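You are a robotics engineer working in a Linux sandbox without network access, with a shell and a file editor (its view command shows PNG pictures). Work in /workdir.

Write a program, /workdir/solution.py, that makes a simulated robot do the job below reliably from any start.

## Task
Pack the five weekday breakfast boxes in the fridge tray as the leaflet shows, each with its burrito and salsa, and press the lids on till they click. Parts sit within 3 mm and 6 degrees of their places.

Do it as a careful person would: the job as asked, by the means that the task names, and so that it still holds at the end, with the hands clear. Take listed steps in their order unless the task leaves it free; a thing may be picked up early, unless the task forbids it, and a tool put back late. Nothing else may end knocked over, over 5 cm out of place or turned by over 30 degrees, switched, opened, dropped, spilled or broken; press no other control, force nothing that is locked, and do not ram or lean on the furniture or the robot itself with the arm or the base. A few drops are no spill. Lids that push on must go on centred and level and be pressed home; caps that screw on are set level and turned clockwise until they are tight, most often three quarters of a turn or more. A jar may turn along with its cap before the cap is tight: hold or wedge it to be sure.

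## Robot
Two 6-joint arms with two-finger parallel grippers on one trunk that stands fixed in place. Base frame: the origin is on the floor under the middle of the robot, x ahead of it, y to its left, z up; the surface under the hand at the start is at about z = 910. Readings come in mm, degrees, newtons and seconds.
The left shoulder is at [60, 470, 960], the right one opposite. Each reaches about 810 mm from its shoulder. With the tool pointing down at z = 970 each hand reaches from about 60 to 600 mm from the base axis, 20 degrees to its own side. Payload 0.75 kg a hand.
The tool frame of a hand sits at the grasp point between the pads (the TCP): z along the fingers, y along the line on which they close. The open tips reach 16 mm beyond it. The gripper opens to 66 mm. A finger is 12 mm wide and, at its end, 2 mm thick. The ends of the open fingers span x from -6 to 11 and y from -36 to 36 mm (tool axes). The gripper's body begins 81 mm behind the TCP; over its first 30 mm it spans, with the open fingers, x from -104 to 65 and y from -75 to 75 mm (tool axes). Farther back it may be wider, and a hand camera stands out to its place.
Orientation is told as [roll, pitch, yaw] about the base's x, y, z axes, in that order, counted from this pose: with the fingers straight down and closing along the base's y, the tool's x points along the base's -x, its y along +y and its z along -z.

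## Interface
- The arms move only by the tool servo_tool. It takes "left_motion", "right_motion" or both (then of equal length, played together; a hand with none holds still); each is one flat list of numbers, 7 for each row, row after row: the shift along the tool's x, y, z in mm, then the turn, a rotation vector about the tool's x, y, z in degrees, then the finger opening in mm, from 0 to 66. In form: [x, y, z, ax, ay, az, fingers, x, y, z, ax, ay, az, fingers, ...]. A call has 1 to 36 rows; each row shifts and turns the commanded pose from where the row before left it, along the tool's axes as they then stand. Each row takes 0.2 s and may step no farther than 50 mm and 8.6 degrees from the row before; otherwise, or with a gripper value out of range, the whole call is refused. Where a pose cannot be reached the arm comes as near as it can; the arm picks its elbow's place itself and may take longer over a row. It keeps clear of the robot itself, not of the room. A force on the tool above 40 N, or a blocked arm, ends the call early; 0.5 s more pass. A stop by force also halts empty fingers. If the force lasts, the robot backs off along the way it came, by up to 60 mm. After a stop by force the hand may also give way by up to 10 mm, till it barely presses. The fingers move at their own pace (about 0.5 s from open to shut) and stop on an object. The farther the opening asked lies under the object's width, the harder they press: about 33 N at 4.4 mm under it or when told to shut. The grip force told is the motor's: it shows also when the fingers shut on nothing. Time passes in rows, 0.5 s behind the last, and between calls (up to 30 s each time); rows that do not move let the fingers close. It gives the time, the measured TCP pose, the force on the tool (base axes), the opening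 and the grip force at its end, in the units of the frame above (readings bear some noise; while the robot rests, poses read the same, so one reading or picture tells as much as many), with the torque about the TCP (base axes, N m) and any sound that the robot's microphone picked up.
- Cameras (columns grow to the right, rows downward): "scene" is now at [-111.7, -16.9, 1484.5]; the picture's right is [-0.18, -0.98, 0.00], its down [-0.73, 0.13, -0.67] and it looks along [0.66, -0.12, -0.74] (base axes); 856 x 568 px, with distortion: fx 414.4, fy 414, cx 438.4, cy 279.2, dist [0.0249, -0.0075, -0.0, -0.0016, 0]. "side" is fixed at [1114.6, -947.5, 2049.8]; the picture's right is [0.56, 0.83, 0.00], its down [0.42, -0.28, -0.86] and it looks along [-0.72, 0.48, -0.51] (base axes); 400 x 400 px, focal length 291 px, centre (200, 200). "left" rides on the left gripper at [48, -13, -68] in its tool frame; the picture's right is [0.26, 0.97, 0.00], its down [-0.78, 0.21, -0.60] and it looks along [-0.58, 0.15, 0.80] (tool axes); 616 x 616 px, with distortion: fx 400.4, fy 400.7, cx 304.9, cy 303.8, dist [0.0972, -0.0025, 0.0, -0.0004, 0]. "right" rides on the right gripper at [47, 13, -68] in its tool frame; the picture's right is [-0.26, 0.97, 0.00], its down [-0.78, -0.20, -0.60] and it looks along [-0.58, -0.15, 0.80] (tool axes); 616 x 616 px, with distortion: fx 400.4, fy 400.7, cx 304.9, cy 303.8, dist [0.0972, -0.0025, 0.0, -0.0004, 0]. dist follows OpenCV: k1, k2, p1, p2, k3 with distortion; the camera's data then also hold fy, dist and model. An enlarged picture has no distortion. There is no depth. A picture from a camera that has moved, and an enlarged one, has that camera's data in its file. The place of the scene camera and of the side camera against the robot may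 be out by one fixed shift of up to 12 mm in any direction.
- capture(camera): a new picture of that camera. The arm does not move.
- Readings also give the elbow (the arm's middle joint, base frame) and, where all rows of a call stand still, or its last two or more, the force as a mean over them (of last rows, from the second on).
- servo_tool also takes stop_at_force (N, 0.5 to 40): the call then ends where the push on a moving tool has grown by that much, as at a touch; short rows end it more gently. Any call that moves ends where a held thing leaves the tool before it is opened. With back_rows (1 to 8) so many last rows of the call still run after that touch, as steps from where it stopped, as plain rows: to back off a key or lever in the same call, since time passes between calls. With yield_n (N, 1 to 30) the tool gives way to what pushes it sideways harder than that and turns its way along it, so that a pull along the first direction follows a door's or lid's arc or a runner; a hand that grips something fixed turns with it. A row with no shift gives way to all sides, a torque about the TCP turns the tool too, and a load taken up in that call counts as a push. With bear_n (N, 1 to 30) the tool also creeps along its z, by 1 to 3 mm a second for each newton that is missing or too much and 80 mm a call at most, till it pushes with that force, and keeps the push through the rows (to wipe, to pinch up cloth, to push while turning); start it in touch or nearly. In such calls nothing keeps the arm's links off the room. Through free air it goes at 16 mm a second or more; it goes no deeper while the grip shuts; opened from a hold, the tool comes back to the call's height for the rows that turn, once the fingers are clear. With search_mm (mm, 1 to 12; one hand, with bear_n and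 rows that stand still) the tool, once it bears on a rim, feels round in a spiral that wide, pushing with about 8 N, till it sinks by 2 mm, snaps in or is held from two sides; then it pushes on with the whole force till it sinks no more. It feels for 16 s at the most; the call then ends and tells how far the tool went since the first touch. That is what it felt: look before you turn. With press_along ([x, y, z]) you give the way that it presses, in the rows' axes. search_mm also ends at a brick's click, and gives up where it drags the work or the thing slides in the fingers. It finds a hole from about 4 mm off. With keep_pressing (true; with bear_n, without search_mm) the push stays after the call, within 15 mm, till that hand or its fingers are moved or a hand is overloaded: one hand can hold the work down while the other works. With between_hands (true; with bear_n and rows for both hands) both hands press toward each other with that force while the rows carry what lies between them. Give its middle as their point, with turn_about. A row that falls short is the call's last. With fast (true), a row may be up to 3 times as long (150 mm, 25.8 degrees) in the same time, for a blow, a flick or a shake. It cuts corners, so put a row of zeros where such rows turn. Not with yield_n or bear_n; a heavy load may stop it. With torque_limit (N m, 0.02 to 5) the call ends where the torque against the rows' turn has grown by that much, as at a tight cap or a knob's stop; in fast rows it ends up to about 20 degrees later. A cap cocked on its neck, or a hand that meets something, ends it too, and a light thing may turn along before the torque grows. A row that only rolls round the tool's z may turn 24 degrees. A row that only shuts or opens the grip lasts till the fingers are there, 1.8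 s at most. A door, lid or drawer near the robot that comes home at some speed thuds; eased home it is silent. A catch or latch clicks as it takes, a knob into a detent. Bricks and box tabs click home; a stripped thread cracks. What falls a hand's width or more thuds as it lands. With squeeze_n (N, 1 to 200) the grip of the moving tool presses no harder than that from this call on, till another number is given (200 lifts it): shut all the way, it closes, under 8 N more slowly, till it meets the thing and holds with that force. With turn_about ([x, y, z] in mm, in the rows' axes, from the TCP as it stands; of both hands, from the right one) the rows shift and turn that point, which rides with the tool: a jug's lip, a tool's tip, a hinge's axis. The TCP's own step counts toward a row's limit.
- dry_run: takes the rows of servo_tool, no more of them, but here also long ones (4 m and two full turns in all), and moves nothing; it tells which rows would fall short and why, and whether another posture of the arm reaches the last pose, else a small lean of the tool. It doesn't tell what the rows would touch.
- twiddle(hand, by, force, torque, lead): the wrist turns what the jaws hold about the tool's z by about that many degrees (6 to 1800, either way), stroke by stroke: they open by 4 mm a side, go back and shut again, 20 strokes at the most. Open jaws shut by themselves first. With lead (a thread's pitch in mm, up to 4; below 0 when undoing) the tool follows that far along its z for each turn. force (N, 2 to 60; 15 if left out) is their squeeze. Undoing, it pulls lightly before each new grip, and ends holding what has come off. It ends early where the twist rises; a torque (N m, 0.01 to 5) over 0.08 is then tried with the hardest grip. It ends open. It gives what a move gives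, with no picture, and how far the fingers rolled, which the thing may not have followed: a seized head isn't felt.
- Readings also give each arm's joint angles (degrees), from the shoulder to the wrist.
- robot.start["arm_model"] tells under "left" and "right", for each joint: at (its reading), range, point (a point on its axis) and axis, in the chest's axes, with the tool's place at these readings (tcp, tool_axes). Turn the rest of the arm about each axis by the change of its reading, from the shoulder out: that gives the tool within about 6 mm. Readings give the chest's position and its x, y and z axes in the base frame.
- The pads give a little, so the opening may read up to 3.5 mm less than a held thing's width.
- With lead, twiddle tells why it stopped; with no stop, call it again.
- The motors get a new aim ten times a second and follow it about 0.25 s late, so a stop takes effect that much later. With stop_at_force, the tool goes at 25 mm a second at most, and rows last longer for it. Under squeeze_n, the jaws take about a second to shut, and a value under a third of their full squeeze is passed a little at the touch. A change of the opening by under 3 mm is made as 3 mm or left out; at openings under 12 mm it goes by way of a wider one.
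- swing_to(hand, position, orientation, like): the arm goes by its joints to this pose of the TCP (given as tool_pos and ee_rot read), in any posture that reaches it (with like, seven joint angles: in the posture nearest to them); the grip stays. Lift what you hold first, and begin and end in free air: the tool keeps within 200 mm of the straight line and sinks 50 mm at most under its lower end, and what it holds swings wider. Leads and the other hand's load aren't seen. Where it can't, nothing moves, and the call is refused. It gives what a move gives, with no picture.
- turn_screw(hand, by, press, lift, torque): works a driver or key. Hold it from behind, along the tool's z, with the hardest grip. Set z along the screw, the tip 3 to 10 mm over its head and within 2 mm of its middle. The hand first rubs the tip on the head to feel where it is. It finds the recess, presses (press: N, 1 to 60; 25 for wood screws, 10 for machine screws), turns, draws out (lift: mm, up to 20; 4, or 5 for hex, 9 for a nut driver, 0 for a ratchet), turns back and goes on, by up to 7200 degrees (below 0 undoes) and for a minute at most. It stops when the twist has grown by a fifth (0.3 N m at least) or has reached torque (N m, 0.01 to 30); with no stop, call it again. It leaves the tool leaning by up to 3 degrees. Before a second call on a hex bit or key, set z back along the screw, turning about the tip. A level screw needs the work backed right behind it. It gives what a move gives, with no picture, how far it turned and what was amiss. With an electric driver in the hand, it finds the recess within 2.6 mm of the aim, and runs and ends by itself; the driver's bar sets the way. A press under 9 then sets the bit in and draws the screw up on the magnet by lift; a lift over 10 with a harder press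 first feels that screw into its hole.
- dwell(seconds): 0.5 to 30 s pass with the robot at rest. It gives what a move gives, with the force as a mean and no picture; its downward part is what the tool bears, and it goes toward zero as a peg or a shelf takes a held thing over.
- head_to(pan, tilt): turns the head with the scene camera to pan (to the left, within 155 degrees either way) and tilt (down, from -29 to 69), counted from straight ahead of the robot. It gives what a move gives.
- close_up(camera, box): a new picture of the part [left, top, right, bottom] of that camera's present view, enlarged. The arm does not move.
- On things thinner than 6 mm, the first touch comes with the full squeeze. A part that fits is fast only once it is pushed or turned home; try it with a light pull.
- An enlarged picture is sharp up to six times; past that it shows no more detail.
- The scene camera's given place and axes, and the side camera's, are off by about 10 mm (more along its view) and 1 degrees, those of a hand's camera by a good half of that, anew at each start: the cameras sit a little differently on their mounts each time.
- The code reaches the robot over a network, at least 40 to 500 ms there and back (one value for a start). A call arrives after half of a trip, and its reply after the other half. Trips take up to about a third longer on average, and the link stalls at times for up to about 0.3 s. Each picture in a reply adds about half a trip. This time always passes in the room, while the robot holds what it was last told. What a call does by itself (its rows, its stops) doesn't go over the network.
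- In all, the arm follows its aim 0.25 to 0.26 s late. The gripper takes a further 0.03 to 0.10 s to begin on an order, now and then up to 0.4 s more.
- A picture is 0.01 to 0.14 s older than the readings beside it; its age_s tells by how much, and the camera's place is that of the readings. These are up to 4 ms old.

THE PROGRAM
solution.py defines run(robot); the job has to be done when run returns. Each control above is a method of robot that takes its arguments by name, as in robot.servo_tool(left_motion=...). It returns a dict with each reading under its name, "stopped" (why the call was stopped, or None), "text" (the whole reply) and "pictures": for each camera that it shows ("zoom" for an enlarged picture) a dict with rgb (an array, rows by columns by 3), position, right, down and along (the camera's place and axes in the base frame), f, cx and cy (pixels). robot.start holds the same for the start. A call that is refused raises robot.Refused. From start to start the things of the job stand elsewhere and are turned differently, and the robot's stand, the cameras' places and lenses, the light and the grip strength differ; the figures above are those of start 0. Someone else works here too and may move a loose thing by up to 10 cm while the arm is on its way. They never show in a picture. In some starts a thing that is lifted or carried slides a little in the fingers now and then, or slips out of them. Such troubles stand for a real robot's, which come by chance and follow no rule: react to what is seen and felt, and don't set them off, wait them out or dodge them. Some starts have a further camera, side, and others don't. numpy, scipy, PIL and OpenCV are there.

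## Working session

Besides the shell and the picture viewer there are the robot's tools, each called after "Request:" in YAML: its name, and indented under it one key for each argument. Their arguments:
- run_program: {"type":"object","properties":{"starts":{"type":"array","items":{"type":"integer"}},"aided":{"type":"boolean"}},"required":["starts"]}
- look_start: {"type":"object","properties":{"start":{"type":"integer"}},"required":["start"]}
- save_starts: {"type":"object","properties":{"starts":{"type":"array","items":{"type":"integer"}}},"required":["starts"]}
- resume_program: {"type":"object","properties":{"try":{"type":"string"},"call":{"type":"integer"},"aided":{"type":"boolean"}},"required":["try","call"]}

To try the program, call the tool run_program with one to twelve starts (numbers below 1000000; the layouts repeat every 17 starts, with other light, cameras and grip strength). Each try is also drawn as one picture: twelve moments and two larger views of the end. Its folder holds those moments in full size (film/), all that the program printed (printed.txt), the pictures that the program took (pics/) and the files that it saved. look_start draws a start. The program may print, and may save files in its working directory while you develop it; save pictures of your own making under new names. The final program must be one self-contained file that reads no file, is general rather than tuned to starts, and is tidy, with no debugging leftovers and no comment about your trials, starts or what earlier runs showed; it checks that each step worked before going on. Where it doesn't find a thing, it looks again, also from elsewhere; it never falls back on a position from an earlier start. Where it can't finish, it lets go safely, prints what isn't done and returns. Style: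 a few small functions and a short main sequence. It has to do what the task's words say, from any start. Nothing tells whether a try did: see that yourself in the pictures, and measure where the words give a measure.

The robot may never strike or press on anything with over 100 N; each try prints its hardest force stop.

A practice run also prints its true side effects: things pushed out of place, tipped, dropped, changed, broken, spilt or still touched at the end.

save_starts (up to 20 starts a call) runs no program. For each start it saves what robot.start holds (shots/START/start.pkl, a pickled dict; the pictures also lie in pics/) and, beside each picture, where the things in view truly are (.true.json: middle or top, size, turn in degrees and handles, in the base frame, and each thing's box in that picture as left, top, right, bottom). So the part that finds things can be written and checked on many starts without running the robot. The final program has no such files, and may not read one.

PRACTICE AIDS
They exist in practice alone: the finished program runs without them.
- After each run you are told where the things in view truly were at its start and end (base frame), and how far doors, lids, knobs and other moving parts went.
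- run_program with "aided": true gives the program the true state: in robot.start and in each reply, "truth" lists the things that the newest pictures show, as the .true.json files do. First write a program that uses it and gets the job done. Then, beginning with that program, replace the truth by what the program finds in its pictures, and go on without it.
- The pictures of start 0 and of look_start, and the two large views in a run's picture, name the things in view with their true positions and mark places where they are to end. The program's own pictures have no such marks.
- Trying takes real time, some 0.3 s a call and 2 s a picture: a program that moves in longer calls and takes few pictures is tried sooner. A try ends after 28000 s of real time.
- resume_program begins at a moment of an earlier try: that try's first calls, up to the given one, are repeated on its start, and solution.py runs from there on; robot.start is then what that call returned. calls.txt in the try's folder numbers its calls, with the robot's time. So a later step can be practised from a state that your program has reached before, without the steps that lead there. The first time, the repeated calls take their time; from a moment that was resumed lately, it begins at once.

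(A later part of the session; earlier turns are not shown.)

```bash
cd /workdir && cat p/e_find.py p/f_plan.py
```

```text
# ---------------------------------------------------------------- finding parts

HUE_RANGE = {'red': (-12, 13), 'orange': (14, 34), 'yellow': (37, 62), 'green': (105, 150), 'blue': (211, 232)}
# The coloured patch of each kind: half length, half width and the height at which to look for it.
PATCH = {'tray': (10.6, 29, 15), 'box': (83, 29, 18), 'burrito': (BAND, 21, 33), 'cup': (18, 18, 38),
         'lid': (86, 32, 14)}
CELL = 2.0
COUNTER = (255, 870)


def corners(kind):
    length, width, height = SIZE[kind]
    return np.array([(x, y, z) for x in (length, -length) for y in (width, -width) for z in (0, height)])


def colour_map(view, hue):
    angle, saturation, value = cv2.split(cv2.cvtColor(view.rgb, cv2.COLOR_RGB2HSV))
    if hue == 'clear':
        blueness = 8 * (view.rgb[..., 2] - view.rgb[..., 0]) / (view.rgb.mean(2) + 15)
        return np.where(saturation < .35, blueness, np.median(blueness[saturation < .35]))
    low, high = HUE_RANGE[hue]
    return ((saturation - .33) / .12).clip(0, 1) * ((angle - low) % 360 < high - low) * (value > 20)


def patches(world, view, kind, hue, mask):
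    """Where a patch of this kind and hue stands out in a plan view of the picture, best first."""
    length, width, height = PATCH[kind]
    camera, n = world.camera(view), 321
    axis = camera[:3, 2]
    centre = camera[:3, 3] + axis * (camera[2, 3] - TABLE - height) / max(-axis[2], .7)
    steps = (np.arange(n) - n // 2) * CELL
    grid = np.stack(np.broadcast_arrays(centre[0] + steps, centre[1] + steps[:, None], TABLE + height), -1)
    uv = view.project(apply(inv(camera), grid))
    seen = sample(mask, uv, cv2.INTER_NEAREST).astype(np.float32)
    plan = np.dstack([sample(colour_map(view, hue), uv) * seen, seen])
    if hue != 'clear' and plan[..., 0].sum() * CELL ** 2 < length * width:
        return []
    best, yaws = np.zeros((n, n), np.float32), np.zeros((n, n))
    for yaw in [0] if kind == 'cup' else range(0, 180, 5):
        M = cv2.getRotationMatrix2D((n // 2, n // 2), yaw, 1)
        turned = cv2.warpAffine(plan, M, (n, n))
        sizes = [tuple(2 * round((half + rim) / CELL) + 1 for half in (length, width)) for rim in (-1, 3, 11)]
        inner, gap, outer = [cv2.boxFilter(turned, -1, size, normalize=False) for size in sizes]
        ring, share = outer - gap, inner[..., 1] / np.prod(sizes[0])
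        score = (inner[..., 0] / (inner[..., 1] + 10) - ring[..., 0] / (ring[..., 1] + 10)) * share ** .5
        score = cv2.warpAffine(score * (share > .5), M, (n, n), flags=cv2.WARP_INVERSE_MAP | cv2.INTER_LINEAR)
        yaws[score > best], best = yaw, np.maximum(score, best)
    found, best = [], best * (grid[..., 0] > COUNTER[0])
    while best.max() > .3 and len(found) < 6:
        at = np.unravel_index(best.argmax(), best.shape)
        found.append(pose([*grid[at][:2], TABLE], turn(2, yaws[at])))
        local = abs(apply(inv(found[-1]), grid))
        best[(local[..., 0] < length + 15) & (local[..., 1] < width + 15)] = 0
    return found


def tray_guesses(world, view, mask):
    """Tray poses from pairs of day labels."""
    labels = [(day, T[:3, 3]) for day, hue in enumerate(LEAFLET['box'])
              for T in patches(world, view, 'tray', hue, mask)[:2]]
    for first, a in labels:
        for second, b in labels:
            if second > first and abs(norm(a - b) / (second - first) / PITCH - 1) < .1:
                R = turn(2, np.degrees(np.arctan2(*(a - b)[1::-1])) - 90)
                yield pose((a + b) / 2 - R @ [np.mean(LABELS), (2 - (first + second) / 2) * PITCH, 0], R)


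def foil(world, view, fit):
    """How much both ends of a supposed burrito look like crinkled foil."""
    x, y = np.meshgrid(np.arange(25, 44, 1.5), np.arange(-13, 14, 1.5))
    scores = []
    for s in (1, -1):
        uv = view.project(apply(fit.T, np.stack([s * x, y, 21 + np.sqrt(21 ** 2 - y * y)], -1)))
        if view.shows(uv.reshape(-1, 2)).mean() > .9:
            rgb = sample(view.rgb, uv)
            grey = rgb.min(2) > .6 * rgb.max(2)
            scores.append((abs(np.diff(np.log(rgb.mean(2) + 15), axis=1)) * grey[:, 1:]).mean())
    return min(scores, default=0)


def saturation(view, fit):
    """How strongly coloured the inside of a supposed lid is."""
    uv = view.project(apply(fit.T, hull_points('lid') * [.8, .6, 0] + [0, 0, 14]))
    rgb = sample(view.rgb, uv[None, view.shows(uv)])[0] + 5
    return np.median(1 - rgb.min(1) / rgb.max(1))


def merit(world, view, part, fit):
    """How well a fit shows this part; zero if it does not."""
    if fit.match < .72 or fit.share < (.25 if part.kind == 'tray' else .55):
        return 0
    if part.kind == 'burrito':
        return fit.match + 5 * foil(world, view, fit)
    if part.kind == 'lid' and saturation(view, fit) > .3:
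        return 0
    if part.kind in ('box', 'lid'):
        divider = fit.edges[:, 9:].min(1) > 0
        sides = [fit.good[(fit.edges[:, axis] == s) & ~divider] for axis in (6, 7) for s in (1, -1)]
        shown = [side.mean() for side in sides if len(side) >= 6]
        if len(shown) < 3 or min(shown) < .4 or (part.kind == 'box' and fit.good[divider].sum() < 7):
            return 0
    return fit.good.sum()


def adopt(world, view, part, guesses):
    """Takes the best of some guessed poses as the part's, if the picture bears it out."""
    best = (0, None, None)
    for T in guesses:
        world.put(part, T, resting(4, 4))
        fit = world.fit(view, part)
        best = max(best, (merit(world, view, part, fit), T, fit), key=lambda entry: entry[0])
    part.base = None
    if best[0]:
        world.put(part, best[1], resting(100, 30))
        world.absorb(view, part, best[2])
    return best[0] > 0


def discover(world, view):
    """Looks in the unexplained part of a picture for the parts whose place is unknown."""
    for kind, hue in dict.fromkeys((part.kind, part.hue) for part in world.parts if part.base is None):
        mask = view.free.copy()
        for other in world.known():
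            if other.hand in (None, view.hand) and (other is not world.tray or kind == 'lid'):
                view.hide(mask, apply(world.relative(view, other), corners(other.kind)), 0)
        if kind == 'tray':
            adopt(world, view, world.tray, tray_guesses(world, view, mask))
            continue
        for T in patches(world, view, kind, hue, mask):
            missing = [p for p in world.parts if (p.kind, p.hue) == (kind, hue) and p.base is None]
            turns = {'box': (0, 180), 'burrito': (0, 90)}.get(kind, (0,))
            if missing:
                adopt(world, view, missing[0], [T @ pose([0, 0, 0], turn(2, a)) for a in turns])


def track(world, view, part):
    """Updates a known part from a picture; if it is plainly not there, its place becomes unknown."""
    uv = view.project(apply(world.relative(view, part), corners(part.kind)))
    if part.hand not in (None, view.hand) or (uv.max(0) < 0).any() or (uv.min(0) > 616).any():
        return None
    fit = world.fit(view, part)
    if fit.seen < 20:
        return None
    loose = part is not world.tray and part.hand is None and part.day is None
    if fit.match < .8 and loose:
        before = world.P.copy()
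        world.loosen(part, resting(6, 4))
        moved = world.fit(view, part)
        if moved.match > max(.75, fit.match + .15) and moved.share > .4:
            fit = moved
        else:
            world.P = before
    if fit.match > .6:
        world.absorb(view, part, fit)
    elif fit.match < .4 and fit.share > .6 and loose:
        part.base = None
    return fit


def observe(world, view):
    """Updates the world from one picture, and gives the fits of the parts that it shows."""
    world.arrive(view)
    if np.trace(world.spread(view, None)[:3, :3]) > .3:
        fit = world.fit(view, None)
        if fit.match > .85:
            world.absorb(view, None, fit)
    view.hide_fingers(world.relative(view, None))
    fits = {part: track(world, view, part) for part in world.known() if part.day is None or part.kind == 'box'}
    discover(world, view)
    return {part: fit for part, fit in fits.items() if fit and fit.match > .6}


# ---------------------------------------------------------------- planning grasps

TIP = np.array([2.5, 0, 16.2])            # the middle between the fingertips, in the tool's frame
REACH = 602.5                             # from the shoulder to the wrist, just short of a straight arm
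LOWEST, HIGHEST = np.array([-170, -98, 10, -168, 14, -172]), np.array([170, 64, 165, 168, 121, 172])
OPEN = 66.0
TILTS = (-28, -15, 0, 10, 20, 28, 35, 41, 46, 51, 55)
WIDTH = {'box': 57, 'burrito': 41, 'cup': 42.5, 'lid': 57.5}   # between the fingers
DROP = {'burrito': 4.5}                   # let go this high: the fingers don't fit between it and its box
SEAT = {'box': (0, 0, 0), 'burrito': (25.5, 0, 2.5), 'cup': (-56.5, 0, 2.5), 'lid': (0, 0, 26.5)}   # in a box
SYMMETRY = {'box': [0], 'burrito': [0, 180], 'cup': range(0, 360, 10), 'lid': [0, 180]}
BODY = np.array([(x, y, z) for x in (-35, 35) for y in range(-75, 76, 25) for z in (-81, -110)]
                + [(x, y, z) for x, z in ((65, -62), (65, -85), (45, -55), (-65, -100), (-83, -97), (-101, -94),
                                          (-110, -117)) for y in (-24, 0, 24)]
                + [(x, y, z) for x in (-38, 38) for y in (-35, 35) for z in (-150, -200, -240)], float)


@cache
def hand_points(opening):
    """Points on the hand, and the clearance that each should keep."""
    fingers = [(x, s * (opening / 2 + y), TIP[2] - d) for d in (0, 3, 6, 9, 12, 16, 20, 25, 32, 42, 56, 75)
               for x in (-2.3 - .36 * d, 7.4 + .2 * d) for y in (.1 * d, 2.3 + .43 * min(d, 50)) for s in (1, -1)]
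    points = np.vstack([fingers, BODY])
    return points, np.minimum(.05 * (TIP[2] - points[:, 2]), 5)


def distance(kind, points):
    """How far points in a part's frame lie outside the part."""
    length, width, height = SIZE[kind]
    x, y, z = np.moveaxis(points, -1, 0)
    side = np.hypot(x, y) - width if kind == 'cup' else np.maximum(abs(x) - length, abs(y) - width)
    if kind != 'box':
        return np.maximum(side + 3.5 * (kind == 'lid') * (z > 10), z - height)
    wall = np.maximum(abs(side + 1 + .09 * (height - z).clip(0)) - 1, z - height)
    divider = np.maximum(np.maximum(abs(x - DIVIDER) - 1.5, z - 28), side)
    return np.minimum(np.minimum(wall, divider), np.maximum(side, z - 3))


def leaflet_span(world):
    """Between which y of the tray's frame the leaflet can stand, given the parts beside it."""
    right, left = -260, 260
    for part in world.standing():
        points = apply(inv(world.pose(world.tray)) @ world.pose(part), hull_points(part.kind))
        for y in points[points[:, 0] > 115, 1]:
            right, left = (right, min(left, y - 8)) if y > 0 else (max(right, y + 8), left)
    return right, left


def room_distance(world, points):
    """How far points keep from the counter, the wall, and the leaflet that leans behind the tray."""
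    tray = pose([545, 0, TABLE]) if world.tray.base is None else world.pose(world.tray)
    x, y, z = np.moveaxis(apply(inv(tray), points), -1, 0)
    leaflet = np.maximum(np.maximum((108 + .3 * z - x) * .95, z - 320),
                         np.maximum(y - world.leaflet[1], world.leaflet[0] - y))
    return np.minimum(np.minimum(leaflet, z), COUNTER[1] - points[..., 0])


def clearance(world, points, skip=()):
    """The distance of each point from the nearest thing in the room."""
    least = room_distance(world, points)
    for part in world.standing():
        T = world.pose(part)
        near = (points[..., 2] < T[2, 3] + 70) & (abs(points[..., :2] - T[:2, 3]).max(-1) < max(SIZE[part.kind]) + 50)
        if part not in skip and near.any():
            least[near] = np.minimum(least[near], distance(part.kind, apply(inv(T), points[near])))
    return least


def hull_points(kind):
    """Points round the underside of a part."""
    length, width, _ = SIZE[kind]
    return np.array([(x, y, 0) for x in np.linspace(-length, length, 9) for y in (-width, 0, width)])


class Grasp:
    """A way to hold a part: T is the tool's pose in the part's frame."""

    def __init__(self, hand, x, y, lowest, yaw, tilt, width, cost, spin=0, way=None):
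        R = attitude(yaw, tilt) @ turn(2, spin)
        self.T = pose([x, y, lowest + abs(R[2]) @ [4.85, width / 2, 0]] - R @ TIP, R)
        self.hand, self.width, self.way = hand, width, way
        self.opening = min(width + (18 if width < 10 else 14), OPEN)
        self.cost = cost + (8 - tilt / 10 if tilt < 0 else (abs(tilt - 30) / 20) ** 2)


@cache
def grasps(kind):
    pinches = [(x, y * np.sign(yaw), z, yaw, 3, z / 4) for x in (-81, DIVIDER, 81) for y, z in ((0, 20), (10, 20), (0, 26))
               for yaw in (90, -90) if x != DIVIDER or z == 20]
    pinches += [(x, y, 22, yaw, 3, 7) for x in (-56, 56) for y in (-28, 28) for yaw in (0, 180)]
    spots = {'box': [(x, 0, 18, yaw, WIDTH[kind], (x / 60) ** 2) for x in range(-60, 61, 15) for yaw in (0, 180)] + pinches,
             'burrito': [(3, 0, 25, 0, WIDTH[kind], 0), (3, 0, 31, 0, WIDTH[kind] - 2, 6)],
             'cup': [(0, 0, 31.5, 0, WIDTH[kind], 0)],
             'lid': [(x, 0, 13, skew, WIDTH[kind], (x / 40) ** 2 + abs(skew))
                     for x in (-60, -45, -30, 45, 60) for skew in (0, -4, 4)]}[kind]
    options = [Grasp(hand, x, y, z, yaw, tilt, width, cost)
               for hand in SIDE for x, y, z, yaw, width, cost in spots for tilt in TILTS]
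    return [grasp for grasp in options if distance(kind, apply(grasp.T, hand_points(grasp.opening)[0])).min() > .9]


@cache
def presses():
    """Ways to set the shut fingertips on the middle of a lid, the more upright the better."""
    return [Grasp(hand, 0, 0, SIZE['lid'][2], yaw, tilt, 0, tilt / 20)
            for hand in SIDE for yaw in range(0, 180, 10) for tilt in TILTS if tilt >= 0]


@cache
def rakes():
    """Ways to draw a lid nearer: hooked behind its far edge, or, farther off, pushed at its end by one finger."""
    options = []
    for hand, s in product(SIDE, (1, -1)):
        for tilt, over, skew in product((45, 50, 55, 59, 62), (9, 16), range(-40, 41, 10)):
            depth = (over - 2.5) * np.tan(np.radians(79 - tilt))
            options.append(Grasp(hand, 58 * s, 28.4 + over, 28 - depth, skew - 90, -tilt, 0,
                                 abs(skew) / 20 - min(depth, 7), way=(0, -90, 0)))
        options += [Grasp(hand, 62 * s, -8, 14, skew - 90, -tilt, OPEN - 3, 8 + abs(skew) / 10, 28 * s, (-50 * s, -42, 0))
                    for tilt in (55, 60, 64) for skew in (-10, 0, 10)]
    return [rake for rake in options if distance('lid', apply(rake.T, hand_points(rake.width + 3)[0])).min() > -1.5]


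def strain(world, hand, tools):
    """What it costs an arm to bring its tool to these poses; infinite if it can't."""
    q = world.aim(hand, tools)
    w = world.wrist(hand, tools)
    spare = REACH - norm(w, axis=-1)
    play = np.minimum(q - LOWEST, HIGHEST - q).min(-1)
    able = (spare > 0) & (play > 0) & (norm(w[..., :2], axis=-1) > 190)
    return np.where(able, 5 * np.exp(-abs(spare) / 12) + 2 * np.exp(-abs(play) / 3), np.inf)


class Spot:
    """A place for a part, with the cost of each grasp there. picking: the fingers open wide there."""

    def __init__(self, world, part, T, options, picking, cost=0):
        self.world, self.part, self.T, self.options, self.picking = world, part, T, options, picking
        self.variants = T @ pose([0, 0, 0], turn(2, np.array(SYMMETRY[part.kind])))
        self.tools = self.variants[:, None] @ np.array([grasp.T for grasp in options])
        self.costs, self.checked = np.full(self.tools.shape[:2], float(cost)), False
        for hand in SIDE:
            own = np.array([grasp.hand == hand for grasp in options])
            self.costs[:, own] += strain(world, hand, self.tools[:, own])

    def check(self):
        """Adds the cost of coming near other things."""
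        openings = np.array([grasp.opening if self.picking else grasp.width + 3 for grasp in self.options])
        for opening in set(openings):
            which = np.isfinite(self.costs) & (openings == opening)
            points, margin = hand_points(opening)
            points = apply(raised(self.tools[which], 0 if self.picking else DROP.get(self.part.kind, 0)), points)
            slack = (clearance(self.world, points, [self.part]) - margin).min(1)
            self.costs[which] += np.where(slack > -1, 2 * np.exp(-slack.clip(-1) / 2), np.inf)
        self.checked = True
        return self

    def tool(self, index):
        return self.tools[self.costs[:, index].argmin(), index]


def is_free(world, part, T, room=10):
    points = apply(T, hull_points(part.kind) + [0, 0, room + 1])
    others = [world.tray] if T[2, 3] > TABLE + 1 else []
    inside = points[:, 0].min() > COUNTER[0] + 8 and abs(points[:, 1]).max() < 530
    flat = [distance(other.kind, apply(inv(world.pose(other)), points) * [1, 1, 0]).min()
            for other in world.standing() if other is not part and other not in others]
    return inside and min(flat + [room_distance(world, points).min()]) > room


def stages(world, part):
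    """Free places where a part can be set down for a new grasp: on the counter, a box also on the tray."""
    step = {'box': 30, 'burrito': 30, 'cup': 360, 'lid': 15}[part.kind]
    yaws = range(0, 360 if part.kind == 'box' else 180, step)
    side = np.sign(world.pose(part)[1, 3]) if part.hand is None else SIDE[part.hand]
    places = [(x, y) for x in (310, 350, 385) for y in range(-120, 121, 40)]
    places += [(x, side * y) for x in (360, 440, 520, 600) for y in (280, 360, 440)]
    poses = [pose([x, y, TABLE], turn(2, yaw)) for x, y in places for yaw in yaws]
    if part.kind == 'box':
        poses += [world.pose(world.tray) @ pose([x, y, 15], turn(2, s * yaw))
                  for yaw, rows in ((90, (-40, -10)), (60, (-10,)), (120, (-10,))) for s in (1, -1)
                  for x in rows for y in np.arange(-3, 4) * PITCH / 2 if yaw == 90 or y % PITCH == 0]
    return [T for T in poses if is_free(world, part, T)]


def plan(world, part, goal, legs=3):
    """The cheapest way to the goal in up to so many carries: its cost, first grasp and first two spots."""
    options = grasps(part.kind)
    fees = np.array([grasp.cost for grasp in options]) + 10
    start = Spot(world, part, world.pose(part), options, True).check()
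    end = Spot(world, part, goal, options, False).check()
    held, final = start.costs.min(0) + fees, end.costs.min(0)
    if np.isinf(held.min() + final.min()):
        return np.inf, None, None, None
    direct = held + final
    if direct.min() < 22 or legs == 1:
        return direct.min(), options[direct.argmin()], start, end
    spots = [Spot(world, part, T, options, True) for T in stages(world, part)]
    while True:
        table = np.array([spot.costs.min(0) for spot in spots] + [final + np.inf])
        best, reached, trail = (direct.min(), [direct.argmin()], []), held, []
        for _ in range(legs - 1):
            came_by = (reached + table).argmin(1)
            onward = (reached + table).min(1)[:, None] + table + fees
            trail.append((onward.argmin(0), came_by))
            reached = onward.min(0)
            if (reached + final).min() < best[0]:
                best = ((reached + final).min(), [(reached + final).argmin()], [])
                for left_from, grasp_before in reversed(trail):
                    best[2].insert(0, spots[left_from[best[1][0]]])
                    best[1].insert(0, grasp_before[left_from[best[1][0]]])
        unchecked = [spot for spot in best[2] if not spot.checked]
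        if not unchecked:
            return best[0], options[best[1][0]], start, (best[2] + [end])[0]
        for spot in unchecked:
            spot.check()


def seats(world, kind, day):
    """Where a part belongs on this day, going by the tray's pocket and by the box that stands in it."""
    pocket = world.pose(world.tray) @ pose([8.3, (2 - day) * PITCH, 6])
    box = pocket if kind == 'box' else world.pose(world.filled('box', day))
    return [T @ pose(SEAT[kind]) for T in (box if kind == 'lid' else pocket, box)]


def goal_pose(world, kind, day):
    return between(*seats(world, kind, day), .5)
```

```bash
cd /workdir && cat p/g_move.py p/h_look.py
```

```text
# ---------------------------------------------------------------- moving an arm

GIVE = np.array([.2, .15, .09, .3, .3, .3])          # how far each joint yields, in degrees per N m
FRICTION = np.array([.15, .17, .12, .2, .17, .22])    # how far each trails its command, unloaded
MOST = np.array([.3, .5, 2, .4, 1, .5])               # the largest miss that is put down to such lag
TUCKED = np.array([0, 0, 92, 0, 70, 0])
SAFE = TABLE + 72                                    # nothing on the counter stands as high as this


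def torques(hand, q, push):
    """The joints' load from the arm's weight, and from pushing on something with the tool."""
    T, axes, points = chain(hand, q)
    elbow, centre, z = points[2], points[3], T[:3, 2]
    masses = [(.8, .3 * points[1] + .7 * elbow, 2), (.73, .35 * elbow + .65 * centre, 3), (.12, centre + 50 * z, 5),
              (.85, centre + 115 * z - 12 * T[:3, 0], 6)]
    loads = [(at, [0, 0, -9.81 * mass], count) for mass, at, count in masses] + [(T[:3, 3], -np.asarray(push), 6)]
    return sum((axes * np.cross(at - points, force)).sum(1) * (np.arange(6) < count) for at, force, count in loads) / 1e3


def eased(count):
    return (1 - np.cos(np.pi * np.arange(1, count + 1) / count)) / 2


def between(A, B, share):
    R = cv2.Rodrigues(np.radians(untwist(inv(A) @ B)[3:]) * share)[0]
    return pose(A[:3, 3] + share * (B[:3, 3] - A[:3, 3]), A[:3, :3] @ R)


def fewest_moves(J, miss, exact):
    """Joint changes that undo a miss; each joint that moves brings an error of its own, so few do."""
    best = (np.inf,)
    for use in product((0, 1), (1,), *[(0, 1)] * 4):
        A = J * use
        step = np.linalg.solve(A.T @ A + np.eye(6) / 2, exact * use / 2 - A.T @ miss)
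        cost = norm(miss + J @ step) ** 2 + np.dot(use, [1.2, 0, 1.2, .4, .3, .2]) + norm(step - exact) ** 2 / 2
        if sum(use) > 1 and cost < best[0]:
            best = (cost, step * [1, 0, 1, 1, 1, 1])
    return best[1]


class Trouble(Exception):
    """A step did not go as planned."""


class Arm:
    """Drives one arm by true tool poses, making up for its sag and for the friction in its joints."""

    def __init__(self, robot, world, hand):
        self.robot, self.world, self.hand = robot, world, hand
        self.reply, self.q = robot.start, joints(robot.start, hand)
        self.sent = None                  # the commanded pose; None while it is not known
        self.opening = OPEN
        self.origin = None                # the pose at which the load was taken up
        self.trim = np.zeros((2, 6))      # the lag that the model misses, for each sense and joint

    def call(self, name, **arguments):
        try:
            reply = getattr(self.robot, name)(**arguments)
        except self.robot.Refused as refusal:
            raise Trouble(refusal) from None
        self.world.clicks += any(sound in reply['text'] for sound in ('snap', 'click'))
        if name != 'capture':
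            self.reply, self.q = reply, joints(reply, self.hand)
        return reply

    def read(self, name):
        return self.reply[f'{self.hand}_{name}']

    def pose(self):
        return self.world.tool(self.hand, self.q)

    def load(self):
        return next((part for part in self.world.known() if part.hand == self.hand), None)

    def command(self, q, sense=0, push=(0, 0, 0)):
        """The angles to ask for to bring the joints to q, moving in these senses (0: staying put)."""
        load = torques(self.hand, q, push)
        trim = (self.trim[0] * (1 - sense) + self.trim[1] * (1 + sense)) / 2
        return q - GIVE * load + sense * (FRICTION + .075 * abs(load)) + trim

    def swing(self, q):
        """Commands these joint angles outright, which makes the commanded pose known."""
        T = forward(self.hand, q)
        self.call('swing_to', hand=self.hand, position=T[:3, 3].tolist(), like=np.insert(q, 2, 0).tolist(),
                  orientation=Rotation.from_matrix(T[:3, :3] @ DOWN).as_euler('xyz', degrees=True).tolist())
        self.sent = T

    def send(self, commands, **options):
        """Commands these joint angles one after the other (None: the same again)."""
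        if self.sent is None:
            self.call('servo_tool', **{self.hand + '_motion': [*25 * self.pose()[2, :3], 0, 0, 0, self.opening]})
            self.swing(self.command(self.q))
        rows = []
        for q in commands:
            T = self.sent if q is None else forward(self.hand, q)
            step = untwist(inv(self.sent) @ T)
            count = int(max(norm(step[:3]) / 48, norm(step[3:]) / 8.3)) + 1
            way = [self.sent] + [between(self.sent, T, k / count) for k in range(1, count + 1)]
            rows += [[*untwist(inv(A) @ B), self.opening] for A, B in zip(way, way[1:])]
            self.sent = T
        for chunk in np.array_split(rows, (len(rows) + 35) // 36):
            if self.call('servo_tool', **{self.hand + '_motion': chunk.ravel().tolist()}, **options)['stopped']:
                self.sent = None
                raise Trouble(self.reply['stopped'])

    def follow(self, path, learn=.2, push=(0, 0, 0)):
        """Moves through joint readings and ends with the joints at ease; learns how they trail."""
        commands, last, sense = [], self.q.copy(), np.zeros(6, int)
        for q in path:
            moving = abs(q - last) > .02
            sense[moving], last[moving] = np.sign(q - last)[moving], q[moving]
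            commands.append(self.command(q, sense, push))
        self.send(commands + [commands[-1]] * 2 + [self.command(path[-1], 0, push)])
        share = np.where(sense, learn * np.array([1 - sense / 3, 1 + sense / 3]) * .75, .8)
        self.trim += share * (path[-1] - self.q).clip(-MOST, MOST)

    def probes(self):
        """The points, in the tool's frame, whose places matter most."""
        part = self.load()
        if part is None:
            return TIP + np.array([(0, 0, 0), (0, 35, 0), (0, -35, 0), (0, 0, 0)])
        length = SIZE[part.kind][0]
        return apply(self.world.pose(part), np.array([(length, 0, 0), (-length, 0, 0), (0, 30, 0), (0, -30, 0)]))

    def misses(self, q, T):
        """How far the probes lie, at joint readings q, from their places at T."""
        return apply(self.world.tool(self.hand, q), self.probes()) - apply(T, self.probes())

    def levelled(self, T, height=0):
        """The joint readings once the shoulder alone has brought the tool to this height over T."""
        q, radius = self.q.copy(), norm((apply(T, self.probes()).mean(0) - shoulder(self.hand))[:2])
        for _ in range(4):
            q[1] += np.degrees((self.misses(q, T)[:, 2].mean() - height) / radius)
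        return q

    def hover(self, T, height):
        """The pose to which the shoulder alone lifts the tool from T."""
        radius = norm((T[:3, 3] - shoulder(self.hand))[:2])
        return self.world.tool(self.hand, self.world.aim(self.hand, T) - [0, np.degrees(height / radius), 0, 0, 0, 0])

    def astray(self, T):
        """By how much the shoulder alone would miss T."""
        return norm(self.misses(self.levelled(T), T) * [1, 1, .5], axis=1).max()

    def settle(self, T, tolerance=.8):
        """Sets the other joints so that the shoulder alone can lower the tool to T; gives the error left."""
        for attempt in range(8):
            if self.astray(T) < tolerance + .1 * attempt or attempt == 7:
                return self.astray(T)
            q = self.levelled(T)
            miss = self.misses(q, T)
            J = np.array([(self.misses(q + e, T) - miss).ravel() for e in np.eye(6)]).T
            self.follow([self.q + fewest_moves(J, miss.ravel(), self.world.aim(self.hand, T) - q)], .6)

    def stroke(self, T, height=0, tolerance=np.inf):
        """Moves the shoulder alone to a height over T; gives the error in height that is left."""
        for attempt in range(4):
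            way = self.levelled(T, height) - self.q
            self.follow(self.q + eased(int(abs(way[1]) / .7) + 1)[:, None] * way, .5 * (tolerance < np.inf))
            error = self.misses(self.q, T)[:, 2].mean() - height
            if abs(error) < tolerance + .6 * attempt:
                break
        return error

    def bear(self, force):
        """Pushes straight down on what the tool touches, swelling to this force and fading again."""
        light, full = [self.command(self.q, 0, (0, 0, -push)) for push in (force / 2, force)]
        self.send([light, full] + [None] * 4 + [light, self.command(self.q)])

    def within_reach(self, T):
        """The pose, drawn level toward the shoulder if it lies too far."""
        w = self.world.wrist(self.hand, T)
        room = np.sqrt(max((REACH + .5) ** 2 - w[2] ** 2, 0))
        return pose([*(w[:2] * min(room / norm(w[:2]) - 1, 0)), 0]) @ T

    def straight(self, A, B, step):
        count = int(max(norm(B[:3, 3] - A[:3, 3]), 4 * norm(untwist(inv(A) @ B)[3:])) / step * 1.5) + 1
        return [self.within_reach(between(A, B, share)) for share in eased(count)]

    def points(self):
        """Points on the hand and on what it holds, in the tool's frame."""
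        part, points = self.load(), hand_points(OPEN)[0]
        return np.vstack([points, apply(self.world.pose(part), hull_points(part.kind))]) if part else points

    def above(self, T):
        """The pose, lifted until the hand and its load pass over everything."""
        return self.within_reach(raised(T, max(SAFE - apply(T, self.points())[:, 2].min(), 0)))

    def arcs(self, A, B):
        """Ways from A to B round the shoulder that keep a load nearly level, the plainest first."""
        ends = []
        for T in (A, B):
            w = wrist(self.hand, T)
            angles = Rotation.from_matrix(T[:3, :3] @ np.diag([1, -1, -1])).as_euler('ZXY', degrees=True)
            ends.append(np.r_[np.degrees(np.arctan2(w[1], w[0])), norm(w[:2]), w[2], angles])
        start, change = ends[0], ends[1] - ends[0]
        short = wrap(change[3])
        for draw, change[3] in product((0, 50, 110), (short, short - 360 * np.sign(short))):
            share = eased(int(max(norm(A[:3, 3] - B[:3, 3]) / 28, abs(change[3]) / 5.5, draw / 10, 4)) + 1)
            azimuth, radius, z, yaw, roll, pitch = (start + share[:, None] * change).T
            R = attitude(yaw, -pitch, roll)
            w = turn(2, azimuth)[:, :, 0] * (radius - draw * np.sin(np.pi * share))[:, None] + z[:, None] * [0, 0, 1]
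            yield pose(shoulder(self.hand) + w + HAND * R[:, :, 2], R)

    def detours(self, A, B):
        """Ways from A to B joint by joint, with the arm drawn in more and more."""
        ends = self.world.aim(self.hand, np.array([A, B]))
        for share in (0, .25, .5, .75, 1):
            stops = [ends[0], *(ends + share * (TUCKED - ends) * [0, 1, 1, 1, 1, 0]), ends[1]]
            yield [self.world.tool(self.hand, a + part * (b - a)) for a, b in zip(stops, stops[1:])
                   for part in eased(int(abs((b - a) / [2.5, 3, 4, 5, 5, 6]).max()) + 1)]

    def travel(self, T):
        """Goes up, over everything and down to T."""
        here = self.pose()
        A, B, points = self.above(here), self.above(T), self.points()
        needed = min(room_distance(self.world, apply(np.array([A, B]), points)).min() - 2, 12)
        for route in (*self.arcs(A, B), *self.detours(A, B)):
            route = np.array([A] + [self.above(stop) for stop in route])
            q = self.world.aim(self.hand, route)
            excess = np.maximum(LOWEST - q, q - HIGHEST).clip(0)
            if (excess < excess[0] + 2.5).all() and abs(np.diff(q, axis=0)).max() < 35 \
                    and room_distance(self.world, apply(route, points)).min() > needed:
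                self.trim *= .5
                way = [*self.straight(here, A, 22), *route[1:], *self.straight(B, T, 22)]
                return self.follow(self.world.aim(self.hand, np.array(way)))
        raise Trouble(f'the {self.hand} arm has no clear way')

    def fingers(self, opening, **options):
        self.opening = opening
        self.send([None] * 2, **options)

    def look(self):
        return observe(self.world, View(self.call('capture', camera=self.hand), self.reply, self.hand))


# ---------------------------------------------------------------- looking round

# Where each camera goes to look down on the counter: x, y on the hand's own side, z, yaw and tilt.
SURVEY = [(480, 70, 1190, -20, 40), (330, 40, 1200, -35, 30), (320, 280, 1250, -10, 30), (500, 330, 1270, 10, 38),
          (640, 380, 1260, 15, 49), (520, 520, 1270, 30, 38), (330, 500, 1250, 35, 28), (650, 480, 1190, -25, 54),
          (450, 430, 1220, -60, 30), (530, 240, 1240, -50, 40), (360, 150, 1200, -80, 28), (300, 380, 1200, -50, 25)]


def vantage(hand, x, y, z, yaw, tilt):
    """The tool's pose that puts its camera at x, y, z."""
    R = attitude(yaw, tilt)
    return pose([x, y, z] - R @ MOUNT[hand][:3, 3], R)


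def look_from(arm, x, y, z, yaw, tilt):
    s = SIDE[arm.hand]
    arm.opening = OPEN
    arm.travel(vantage(arm.hand, x, s * y, z, s * yaw, tilt))
    return arm.look()


def park(arm):
    """Takes the hand to its own side, out of the other's way."""
    s = SIDE[arm.hand]
    if s * arm.pose()[1, 3] < 380 or arm.pose()[2, 3] < 1100:
        arm.travel(vantage(arm.hand, 380, s * 440, 1230, -np.sign(arm.q[5]) * s * 30, 25))


def take_turn(arms, hand):
    for other in arms.values():
        if other.hand != hand:
            park(other)
    return arms[hand]


def inspect(arm, T, height=230):
    """Looks down on a place from about this height, with as little a turn of the arm as will do."""
    world, hand = arm.world, arm.hand
    yaw, tilt, back = np.meshgrid(np.arange(-180, 180, 10), np.arange(15, 56, 5), np.arange(0, 161, 40))
    R = attitude(yaw.ravel(), tilt.ravel())
    toward = (shoulder(hand) - T[:3, 3]) * [1, 1, 0]
    eye = T[:3, 3] + [0, 0, height] + back.reshape(-1, 1) * toward / norm(toward)
    tools = pose(eye - R @ MOUNT[hand][:3, 3], R)
    seen = apply(inv(tools @ MOUNT[hand]), T[None, :3, 3])[:, 0]
    astray = norm(seen[:, :2] / seen[:, 2:] - [0, .2], axis=1)
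    cost = strain(world, hand, tools) + 12 * astray + back.ravel() / 30
    cost += abs(world.aim(hand, tools) - arm.q).max(1) / 25
    cost[room_distance(world, apply(tools, arm.points())).min(1) < 12] = np.inf
    arm.travel(tools[cost.argmin()])
    return arm.look()


def survey(arms, wanted):
    """Looks round with both hands until the wanted parts are found; False if some stay missing."""
    for views in (SURVEY[:7], SURVEY[7:]):
        for hand in SIDE:
            for view in views:
                if all(part.base is not None for part in wanted):
                    return True
                look_from(take_turn(arms, hand), *view)
    return all(part.base is not None for part in wanted)
```

```bash
cd /workdir && cat p/i_job.py; cat exp/dev.py; cat build.sh
```

```text
# ---------------------------------------------------------------- picking and placing

HOVER, CLEAR, NEAR = 45, 21, 12
SQUEEZE = {'box': 25, 'burrito': 6, 'cup': 12, 'lid': 15}


def offset(kind, A, B):
    """How far apart two poses of a part are: level distance and turn."""
    D = inv(B) @ A
    return norm(D[:2, 3]), abs(wrap(heading(D), {'box': 360, 'cup': 1e-6}.get(kind, 180)))


def alike(kind, T, other):
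    """Of the poses in which a part looks as it does at T, the nearest to the other."""
    turns = T @ pose([0, 0, 0], turn(2, np.arange(0, 360, {'box': 360, 'cup': 1}.get(kind, 180))))
    return turns[(turns[:, :3, :3] * other[:3, :3]).sum((1, 2)).argmax()]


def vagueness(arm, part):
    """The standard error of the part's place against this hand."""
    x, y, *_, yaw = np.diag(arm.world.spread(arm, part))
    return np.sqrt(x + y + yaw * (part.kind != 'cup') * np.radians(SIZE[part.kind][0]) ** 2)


def slipping(world, part, doubt):
    """The root of a covariance for a held part that may slide and turn about the fingertips."""
    back = inv(world.pose(part)) @ pose(TIP)
    R, arm = back[:3, :3], np.radians(np.cross(back[:3, 3], np.eye(3)).T)
    return np.block([[R, arm @ R], [0 * R, R]]) * doubt


def approach(arm, part, tool):
    """Hovers over a part and measures it anew, since someone may have moved it; gives the tool's pose at it."""
    world, expected = arm.world, arm.world.pose(part)

    def seen_there(fits):
        if part.base is None or np.greater(offset(part.kind, world.pose(part), expected), (6, 5)).any():
            raise Trouble(f'the {part} has moved')
        return part in fits and vagueness(arm, part) < 1.2

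    arm.travel(arm.hover(tool, HOVER))
    world.loosen(part, resting(3, 2))
    if not seen_there(arm.look()):
        seen_there(inspect(arm, expected, 200))
        arm.travel(arm.hover(tool, HOVER))
        seen_there(arm.look())
    return alike(part.kind, world.pose(part), expected) @ inv(expected) @ tool


def holds(arm, grasp):
    return abs(arm.read('opening') - grasp.width + 1) < 6


def seize(arm, part, grasp, T):
    """Lowers the open fingers from just above the tool pose T, and closes them on the part."""
    world = arm.world
    arm.settle(T, 1.5)
    for attempt in range(3):
        arm.stroke(T, CLEAR)
        arm.settle(T, 1)
        if abs(arm.stroke(T, 0, 1.2)) < 4 and arm.astray(T) < 3:
            break
    else:
        raise Trouble(f'the fingers did not get down at the {part}')
    arm.fingers(0, squeeze_n=SQUEEZE[part.kind] if grasp.width > 10 else 200)
    world.put(part, inv(arm.pose()) @ world.pose(part), np.zeros(6), arm.hand)
    world.loosen(part, slipping(world, part, [.7, 1.5, .7, 1.5, 1.5, 1.5]))


def pick(arm, part, grasp, tool):
    arm.opening = grasp.opening
    T = approach(arm, part, tool)
    seize(arm, part, grasp, T)
    arm.origin = arm.pose()
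    if not holds(arm, grasp):
        raise Trouble(f'the fingers missed the {part}')
    arm.stroke(T, HOVER)
    check_load(arm, part, grasp)


def check_load(arm, part, grasp):
    """Measures how the part sits in the fingers, where it may have slid."""
    for doubt in ([1, .2, 1, .3, 2, .3], [5, .5, 5, 1, 8, 1]):
        arm.world.loosen(part, slipping(arm.world, part, doubt))
        if holds(arm, grasp) and part in arm.look():
            return
    raise Trouble(f'the {part} has slipped')


def release(arm, T, opening):
    """Opens the fingers, only a little while they are low, and lifts them clear."""
    arm.fingers(opening)
    arm.stroke(T, HOVER)
    arm.opening = OPEN
    arm.stroke(T, 2 * HOVER)


def place(arm, part, grasp, target, tool):
    """Sets the held part down with the tool near the given pose; target() tells where, by the newest pictures."""
    world = arm.world

    def aim():
        return alike(part.kind, target(), tool @ world.pose(part)) @ inv(world.pose(part))

    arm.travel(arm.hover(aim(), HOVER))
    check_load(arm, part, grasp)
    arm.settle(aim())
    arm.stroke(aim(), NEAR)
    if part.kind != 'lid':
        check_load(arm, part, grasp)
    T = aim()
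    if arm.settle(T) > 2.5:
        raise Trouble(f'the {part} does not get over its place')
    opening = min(arm.read('opening') + (5 if grasp.width > 10 else 14), OPEN)
    heights = [h for h in np.arange(-.5, 9) if clearance(world, apply(raised(T, h), hand_points(opening)[0])).min() > 1.2]
    if not heights or (arm.stroke(T, heights[0], 2) > 4.5 and not world.clicks):
        raise Trouble(f'the {part} does not go down')
    down = arm.pose() @ world.pose(part)
    world.put(part, pose([*down[:2, 3], target()[2, 3]], turn(2, heading(down))), [1.5, 1.5, 1, .7, .7, 1.5])
    release(arm, T, opening)
    if part.kind == 'lid' and target()[2, 3] > TABLE + 20:
        return
    if part not in arm.look():
        inspect(arm, down, 200)
    if part.base is None:
        raise Trouble(f'the {part} is not where it was put')


# ---------------------------------------------------------------- working on lids with the fingertips

def touch(arms, lid, options):
    """Brings the fingertips just short of a lid in the cheapest of these ways; gives arm, way and tool pose."""
    world = arms['left'].world
    spot = Spot(world, lid, world.pose(lid), options, False).check()
    costs = spot.costs.min(0) + [option.cost for option in options]
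    if np.isinf(costs.min()):
        raise Trouble('no hand reaches a lid')
    option, T = options[costs.argmin()], spot.tool(costs.argmin())
    arm = take_turn(arms, option.hand)
    arm.opening = option.opening if option.width else 0
    if lid.day is None:
        T = approach(arm, lid, T)
    else:
        arm.travel(arm.hover(T, HOVER))
    arm.settle(T, 1.5)
    arm.stroke(T, NEAR)
    arm.settle(T, 1.5)
    return arm, option, T


def drag(arms, lid):
    """Draws a lid that lies too far for a grasp toward the robot."""
    world = arms['left'].world
    start = world.pose(lid)
    arm, rake, T = touch(arms, lid, rakes())
    rake.cost += 1
    arm.stroke(T, 0, 2)
    way = (T @ inv(rake.T))[:3, :3] @ rake.way
    end = pose(way) @ T
    arm.follow(world.aim(arm.hand, np.array(arm.straight(T, end, 6))), 0, (0, 0, 0 if rake.width else -3))
    arm.stroke(end, HOVER)
    arm.opening, lid.base = OPEN, None
    inspect(arm, pose(way / 2) @ start, 250)


def press(arms, lid):
    """Presses on a lid, and harder if it does not click."""
    arm, _, T = touch(arms, lid, presses())
    arm.stroke(T, 0)
    for force in (8, 15, 25):
        if not arm.world.clicks:
            arm.bear(force)
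    arm.stroke(T, HOVER)


def shut(arms, lid, grasp, tool):
    """Presses a lid home; one that won't click is taken off again, to be set on anew."""
    world = arms['left'].world
    if not world.clicks:
        persist(arms, lambda arms: press(arms, lid), 3)
    if not world.clicks:
        lid.day = None
        arm, T = take_turn(arms, grasp.hand), alike('lid', world.pose(lid), tool @ inv(grasp.T)) @ grasp.T
        arm.opening = grasp.opening
        arm.travel(arm.hover(T, HOVER))
        seize(arm, lid, grasp, raised(T, 1.5))
        arm.stroke(T, HOVER)
        raise Trouble('a lid did not click')


# ---------------------------------------------------------------- the job

def accept(world, part, day):
    """Counts a part as packed if it sits well; the more often it didn't, the less strict the test."""
    limits = np.array([2, 3.5]) + .25 * part.tries
    if part.base is not None and all((offset(part.kind, world.pose(part), T) < limits).all()
                                     for T in seats(world, part.kind, day)):
        part.day = day
    else:
        part.tries += 1


def review(arm, tool, day):
    """Measures a day's box from where this hand will bring the lid; tells if its contents still sit well."""
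    world = arm.world
    contents = [world.filled(kind, day) for kind in ('burrito', 'cup')]
    arm.opening = OPEN
    arm.travel(arm.hover(tool, 90))
    world.loosen(world.filled('box', day), resting(1.5, 1))
    for part in contents:
        world.loosen(part, resting(1.5, 1.5))
        part.day, part.tries = None, part.tries + 1
    arm.look()
    for part in contents:
        accept(world, part, day)
    return all(part.day == day for part in contents)


def carry(arms, part, day):
    """Takes a part one leg of the way to its place; False if no way leads there."""
    world = arms['left'].world
    goal = goal_pose(world, part.kind, day)
    cost, grasp, start, spot = plan(world, part, goal)
    if cost == np.inf:
        return False
    arm, index, last = take_turn(arms, grasp.hand), start.options.index(grasp), spot.T is goal
    if last and part.kind == 'lid' and not review(arm, spot.tool(index), day):
        return True
    grasp.cost += 3       # stays if the carry fails, so that the next try differs
    pick(arm, part, grasp, start.tool(index))
    world.clicks = 0
    place(arm, part, grasp, lambda: goal_pose(world, part.kind, day) if last else spot.T, spot.tool(index))
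    if last and part.kind == 'lid':
        part.day = day
        shut(arms, part, grasp, spot.tool(index))
    elif last:
        accept(world, part, day)
    grasp.cost -= 3
    return True


def fill(arms, kind, days):
    """Does the next thing toward filling these days with parts of one kind; False if nothing can be done."""
    world = arms['left'].world
    wanted = [part for part in world.parts if part.kind == kind and part.day is None and part.tries < 8
              and part.hue in [LEAFLET[kind][day] for day in days]]
    loose = [part for part in wanted if part.base is not None]
    for day in days:
        goal = goal_pose(world, kind, day)
        for part in sorted(loose, key=lambda part: norm((world.pose(part) - goal)[:3, 3])):
            if part.hue == LEAFLET[kind][day] and carry(arms, part, day):
                return True
    if kind == 'lid' and loose:
        drag(arms, min(loose, key=lambda part: world.pose(part)[0, 3]))
        return True
    for part in wanted:
        if part.base is None:
            part.tries += 4 * (not survey(arms, [part]))
            return True
    return False


def advance(arms):
    """Does the next thing in the leaflet's order; False if nothing is left that can be done."""
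    world, ready = arms['left'].world, range(4, -1, -1)
    for kind in LEAFLET:
        days = [day for day in ready if not world.filled(kind, day)]
        if days and fill(arms, kind, days):
            return True
        ready = [day for day in ready if day not in days]
    return False


def recover(arms):
    """Frees the hands after trouble, and looks for what has gone astray."""
    for arm in arms.values():
        part = arm.load()
        if part and arm.read('opening') > 1:
            arm.travel(arm.hover(arm.origin, HOVER))
            arm.settle(arm.origin, 2)
            arm.stroke(arm.origin, 1, 3)
        here = arm.pose()
        if part:
            part.base = part.hand = part.day = None
        if part or here[2, 3] < SAFE + HOVER:
            release(arm, here, min(arm.read('opening') + 5, OPEN))
            inspect(arm, pose([*here[:2, 3], TABLE]), 290)


def look_round(arms):
    for arm in arms.values():
        arm.swing(inverse(arm.hand, vantage(arm.hand, 380, SIDE[arm.hand] * 440, 1230, SIDE[arm.hand] * 30, 25)))
        arm.look()
    survey(arms, arm.world.parts)
    if arm.world.tray.base is not None:
        arm.world.leaflet = leaflet_span(arm.world)
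    return arm.world.tray.base is None


def stand_clear(arms):
    recover(arms)
    for arm in arms.values():
        park(arm)


def persist(arms, step, rounds):
    """Repeats a step for as long as it tells of more to do, and recovers from trouble on the way."""
    troubled = False
    for _ in range(rounds):
        try:
            if troubled:
                recover(arms)
            troubled = False
            if not step(arms):
                return
        except Trouble as trouble:
            print('Trying again:', trouble)
            troubled = True


def run(robot):
    world = World()
    arms = {hand: Arm(robot, world, hand) for hand in SIDE}
    persist(arms, look_round, 3)
    if world.tray.base is not None:
        persist(arms, advance, 90)
    persist(arms, stand_clear, 4)
    missing = [f'{DAYS[day]} {kind}' for kind in LEAFLET for day in range(5) if not world.filled(kind, day)]
    print('Not done: ' + ', '.join(missing) if missing else 'All five boxes are packed and their lids have clicked.')


import pickle as _pk, time as _tm
_LOG=open('log.txt','w'); _N=[0]; _T0=_tm.time()
def dlog(*a): _LOG.write(' '.join(map(str,a))+'\n'); _LOG.flush()
np.set_printoptions(precision=1,suppress=True,linewidth=200)
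def snapshot(w): return dict(x=w.x.copy(),P=w.P.astype(np.float32),parts=[(p.base,p.hand,p.day,p.tries) for p in w.parts],last_q=dict(w.last_q),leaflet=w.leaflet)
_last={}
def tdiff(r):
    out=[]
    for t in r.get('truth') or []:
        c=np.array(t['centre']); k=t['name'].split()[-1][:3]
        near=[(norm(c-v),kk) for kk,v in _last.items() if kk[0]==k]
        dist,key=min(near) if near else (1e9,None)
        if dist>20: _last[(k,len(_last))]=c
        elif dist>0:
            if c[2]<943 and abs(c[2]-_last[key][2])<2: out.append(f'{k}{c.astype(int).tolist()}{(c-_last[key]).astype(int).tolist()}')
            _last[key]=c
    if out: dlog('   ~',_N[0],*out)
_call=Arm.call
def _dcall(self,name,**a):
    r=_call(self,name,**a); _N[0]+=1
    tdiff(r)
    extra=[l for l in r['text'].split('\n') if l and not l.startswith(('t:','left','right','chest','head'))]
    if r.get('stopped') or (extra and name!='capture'): dlog('   !',_N[0],name,r.get('stopped'),extra)
    return r
Arm.call=_dcall
_look=Arm.look
def _dlook(self,*a,**k):
    t=_tm.process_time(); p=self.load(); before=p and self.world.pose(p); known=self.world.known(); f=_look(self,*a,**k); now=self.world.known()
    dlog('  look',_N[0],self.hand[0],'t=%.0f'%self.reply['t'],' '.join('%s%s:%.2f/%d'%(p.hue[0],p.kind[:3],x.match,x.seen) for p,x in f.items()),
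         *(['held',untwist(inv(before)@self.world.pose(p)),'op',self.read('opening')] if p and p.hand else []),*['+'+str(q) for q in now if q not in known],*['LOST '+str(q) for q in known if q not in now]); return f
Arm.look=_dlook
_View=View
class View(_View):
    def __init__(self,shot,reply,hand):
        _View.__init__(self,shot,reply,hand); p=self.lens
        pic=dict(p); pic['rgb']=cv2.imencode('.png',p['rgb'])[1]
        with open('looks.pkl','ab') as f: _pk.dump(dict(n=_N[0],hand=hand,pic=pic,reply=reply,truth=shot.get('truth'),world=snapshot(_W[0])),f)
_W=[None]; _winit=World.__init__
def _dinit(self): _winit(self); _W[0]=self
World.__init__=_dinit
def perr(arm,T):
    A=arm.pose(); return np.r_[apply(A,TIP[None])[0]-apply(T,TIP[None])[0],untwist(inv(T)@A)[3:]]
_settle=Arm.settle
def _dsettle(self,T,*a,**k):
    n=_N[0]; r=_settle(self,T,*a,**k); dlog('   settle',_N[0],'%.1f'%r,'n',_N[0]-n,'d=%.0f'%norm(self.world.wrist(self.hand,T))); return r
Arm.settle=_dsettle
_stroke=Arm.stroke
def _dstroke(self,T,h=0,*a,**k):
    n=_N[0]; r=_stroke(self,T,h,*a,**k)
    if h<20: dlog('   stroke',_N[0],h,'%.1f'%r,'n',_N[0]-n,self.misses(self.levelled(T),T)[:2].ravel(),'F',self.read('ft_force'))
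    return r
Arm.stroke=_dstroke
_fingers=Arm.fingers
def _dfingers(self,o,**k):
    n=self.reply['t']; r=_fingers(self,o,**k); dlog('   fingers',_N[0],o,'->',self.read('opening'),self.read('grip_force'),'%.1fs'%(self.reply['t']-n)); return r
Arm.fingers=_dfingers
def desc(g):
    t=np.degrees(np.arctan2(np.hypot(*g.T[:2,2]),-g.T[2,2]))*np.sign(g.T[2,0]+1e-9); tip=apply(g.T,TIP[None])[0]
    return f"{g.hand[0].upper()}{'p' if g.width<10 else ''}{tip[0]:.0f}/{t:.0f}"
def show(w):
    for p in w.parts: dlog(' ',p,'?' if p.base is None else '%.1f %.1f %.1f %.1f'%(*w.pose(p)[:3,3],heading(w.pose(p))),p.hand or '',p.day)
def tr(part,w):
    return '?' if part.base is None else '(%.0f,%.0f,%.0f,%.0f)'%(*w.pose(part)[:3,3],heading(w.pose(part)))
def _wrap(name,fmt):
    f=globals()[name]
    def g(*a,**k):
        dlog(name.upper(),_N[0],fmt(*a,**k))
        try: return f(*a,**k)
        except Trouble as e: dlog('TROUBLE in',name,e); raise
    globals()[name]=g
_wrap('pick',lambda arm,part,g,T:f'{part} {tr(part,arm.world)} {desc(g)}')
_wrap('drag',lambda arms,lid:tr(lid,_W[0])); _wrap('press',lambda arms,lid:tr(lid,_W[0])); _wrap('recover',lambda arms:''); _wrap('survey',lambda arms,w:len(w))
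_wrap('inspect',lambda arm,T,h=0:T[:2,3])
_place=place
def place(arm,part,grasp,target,tool):
    dlog('PLACE',_N[0],part,target()[:3,3],round(heading(target())))
    try: _place(arm,part,grasp,target,tool)
    except Trouble as e: dlog('TROUBLE in place',e); raise
    dlog('   result',untwist(inv(target())@alike(part.kind,arm.world.pose(part),target())))
_snaps={}
_advance=advance
def advance(arms):
    _snaps[_N[0]]=dict(world=snapshot(_W[0]),arms={h:dict(sent=a.sent,opening=a.opening,trim=a.trim.copy(),origin=a.origin) for h,a in arms.items()})
    with open('snaps.pkl','ab') as f: _pk.dump((_N[0],_snaps.pop(_N[0])),f)
    dlog('ADVANCE',_N[0]); return _advance(arms)
_send=Arm.send
def _dsend(self,c,**k):
    return _send(self,c,**k)
Arm.send=_dsend
_send2=Arm.send
def _dsend2(self,c,**k):
    q0=self.q.copy()
    try: return _send2(self,c,**k)
    finally:
        with open('moves.pkl','ab') as f: _pk.dump(dict(n=_N[0],hand=self.hand,q0=q0,c=c,q=self.q.copy(),F=self.read('ft_force'),trim=self.trim.copy()),f)
Arm.send=_dsend2
_bear=Arm.bear
def _dbear(self,f):
    a=self.pose(); _bear(self,f); dlog('   bear',_N[0],f,'tip',apply(self.pose(),TIP[None])[0],'by',apply(self.pose(),TIP[None])[0]-apply(a,TIP[None])[0],self.read('ft_force'))
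Arm.bear=_dbear
_touch=touch
def touch(arms,lid,options):
    r=_touch(arms,lid,options); dlog('   touch',desc(r[1]),r[1].way,apply(r[2],TIP[None])[0]); return r
_accept=accept
def accept(world,part,day):
    _accept(world,part,day)
    dlog('   ACCEPT' if part.day==day else '   REJECT',part,day,*([untwist(inv(T)@alike(part.kind,world.pose(part),T))[[0,1,2,5]] for T in seats(world,part.kind,day)] if part.base is not None else []))
_wrap('review',lambda arm,T,day:day); _wrap('shut',lambda arms,lid,g,T:f'{lid.day} clicks {_W[0].clicks}')
_print=print
def print(*a): dlog('PRINT',_N[0],*a); _print(*a)
def finale(robot):
    show(_W[0]); T=[]
    for c in ('scene','side','left','right'):
        try: T+=robot.capture(camera=c).get('truth') or []
        except robot.Refused: pass
    _pk.dump(dict(world=snapshot(_W[0]),truth=T,start=robot.start.get('truth'),t=robot.dwell(seconds=.5)['t']),open('end.pkl','wb'))
_run=run
def run(robot):
    guarded(_run,robot)
def guarded(f,robot):
    import traceback
    for g in (f,finale):
        try: g(robot)
        except Exception as e: dlog('CRASH',traceback.format_exc()); _print('CRASH',repr(e)[:100])
#!/bin/bash
cd /workdir; cat p/[a-y]_*.py exp/dev.py "$@" > solution.py
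```

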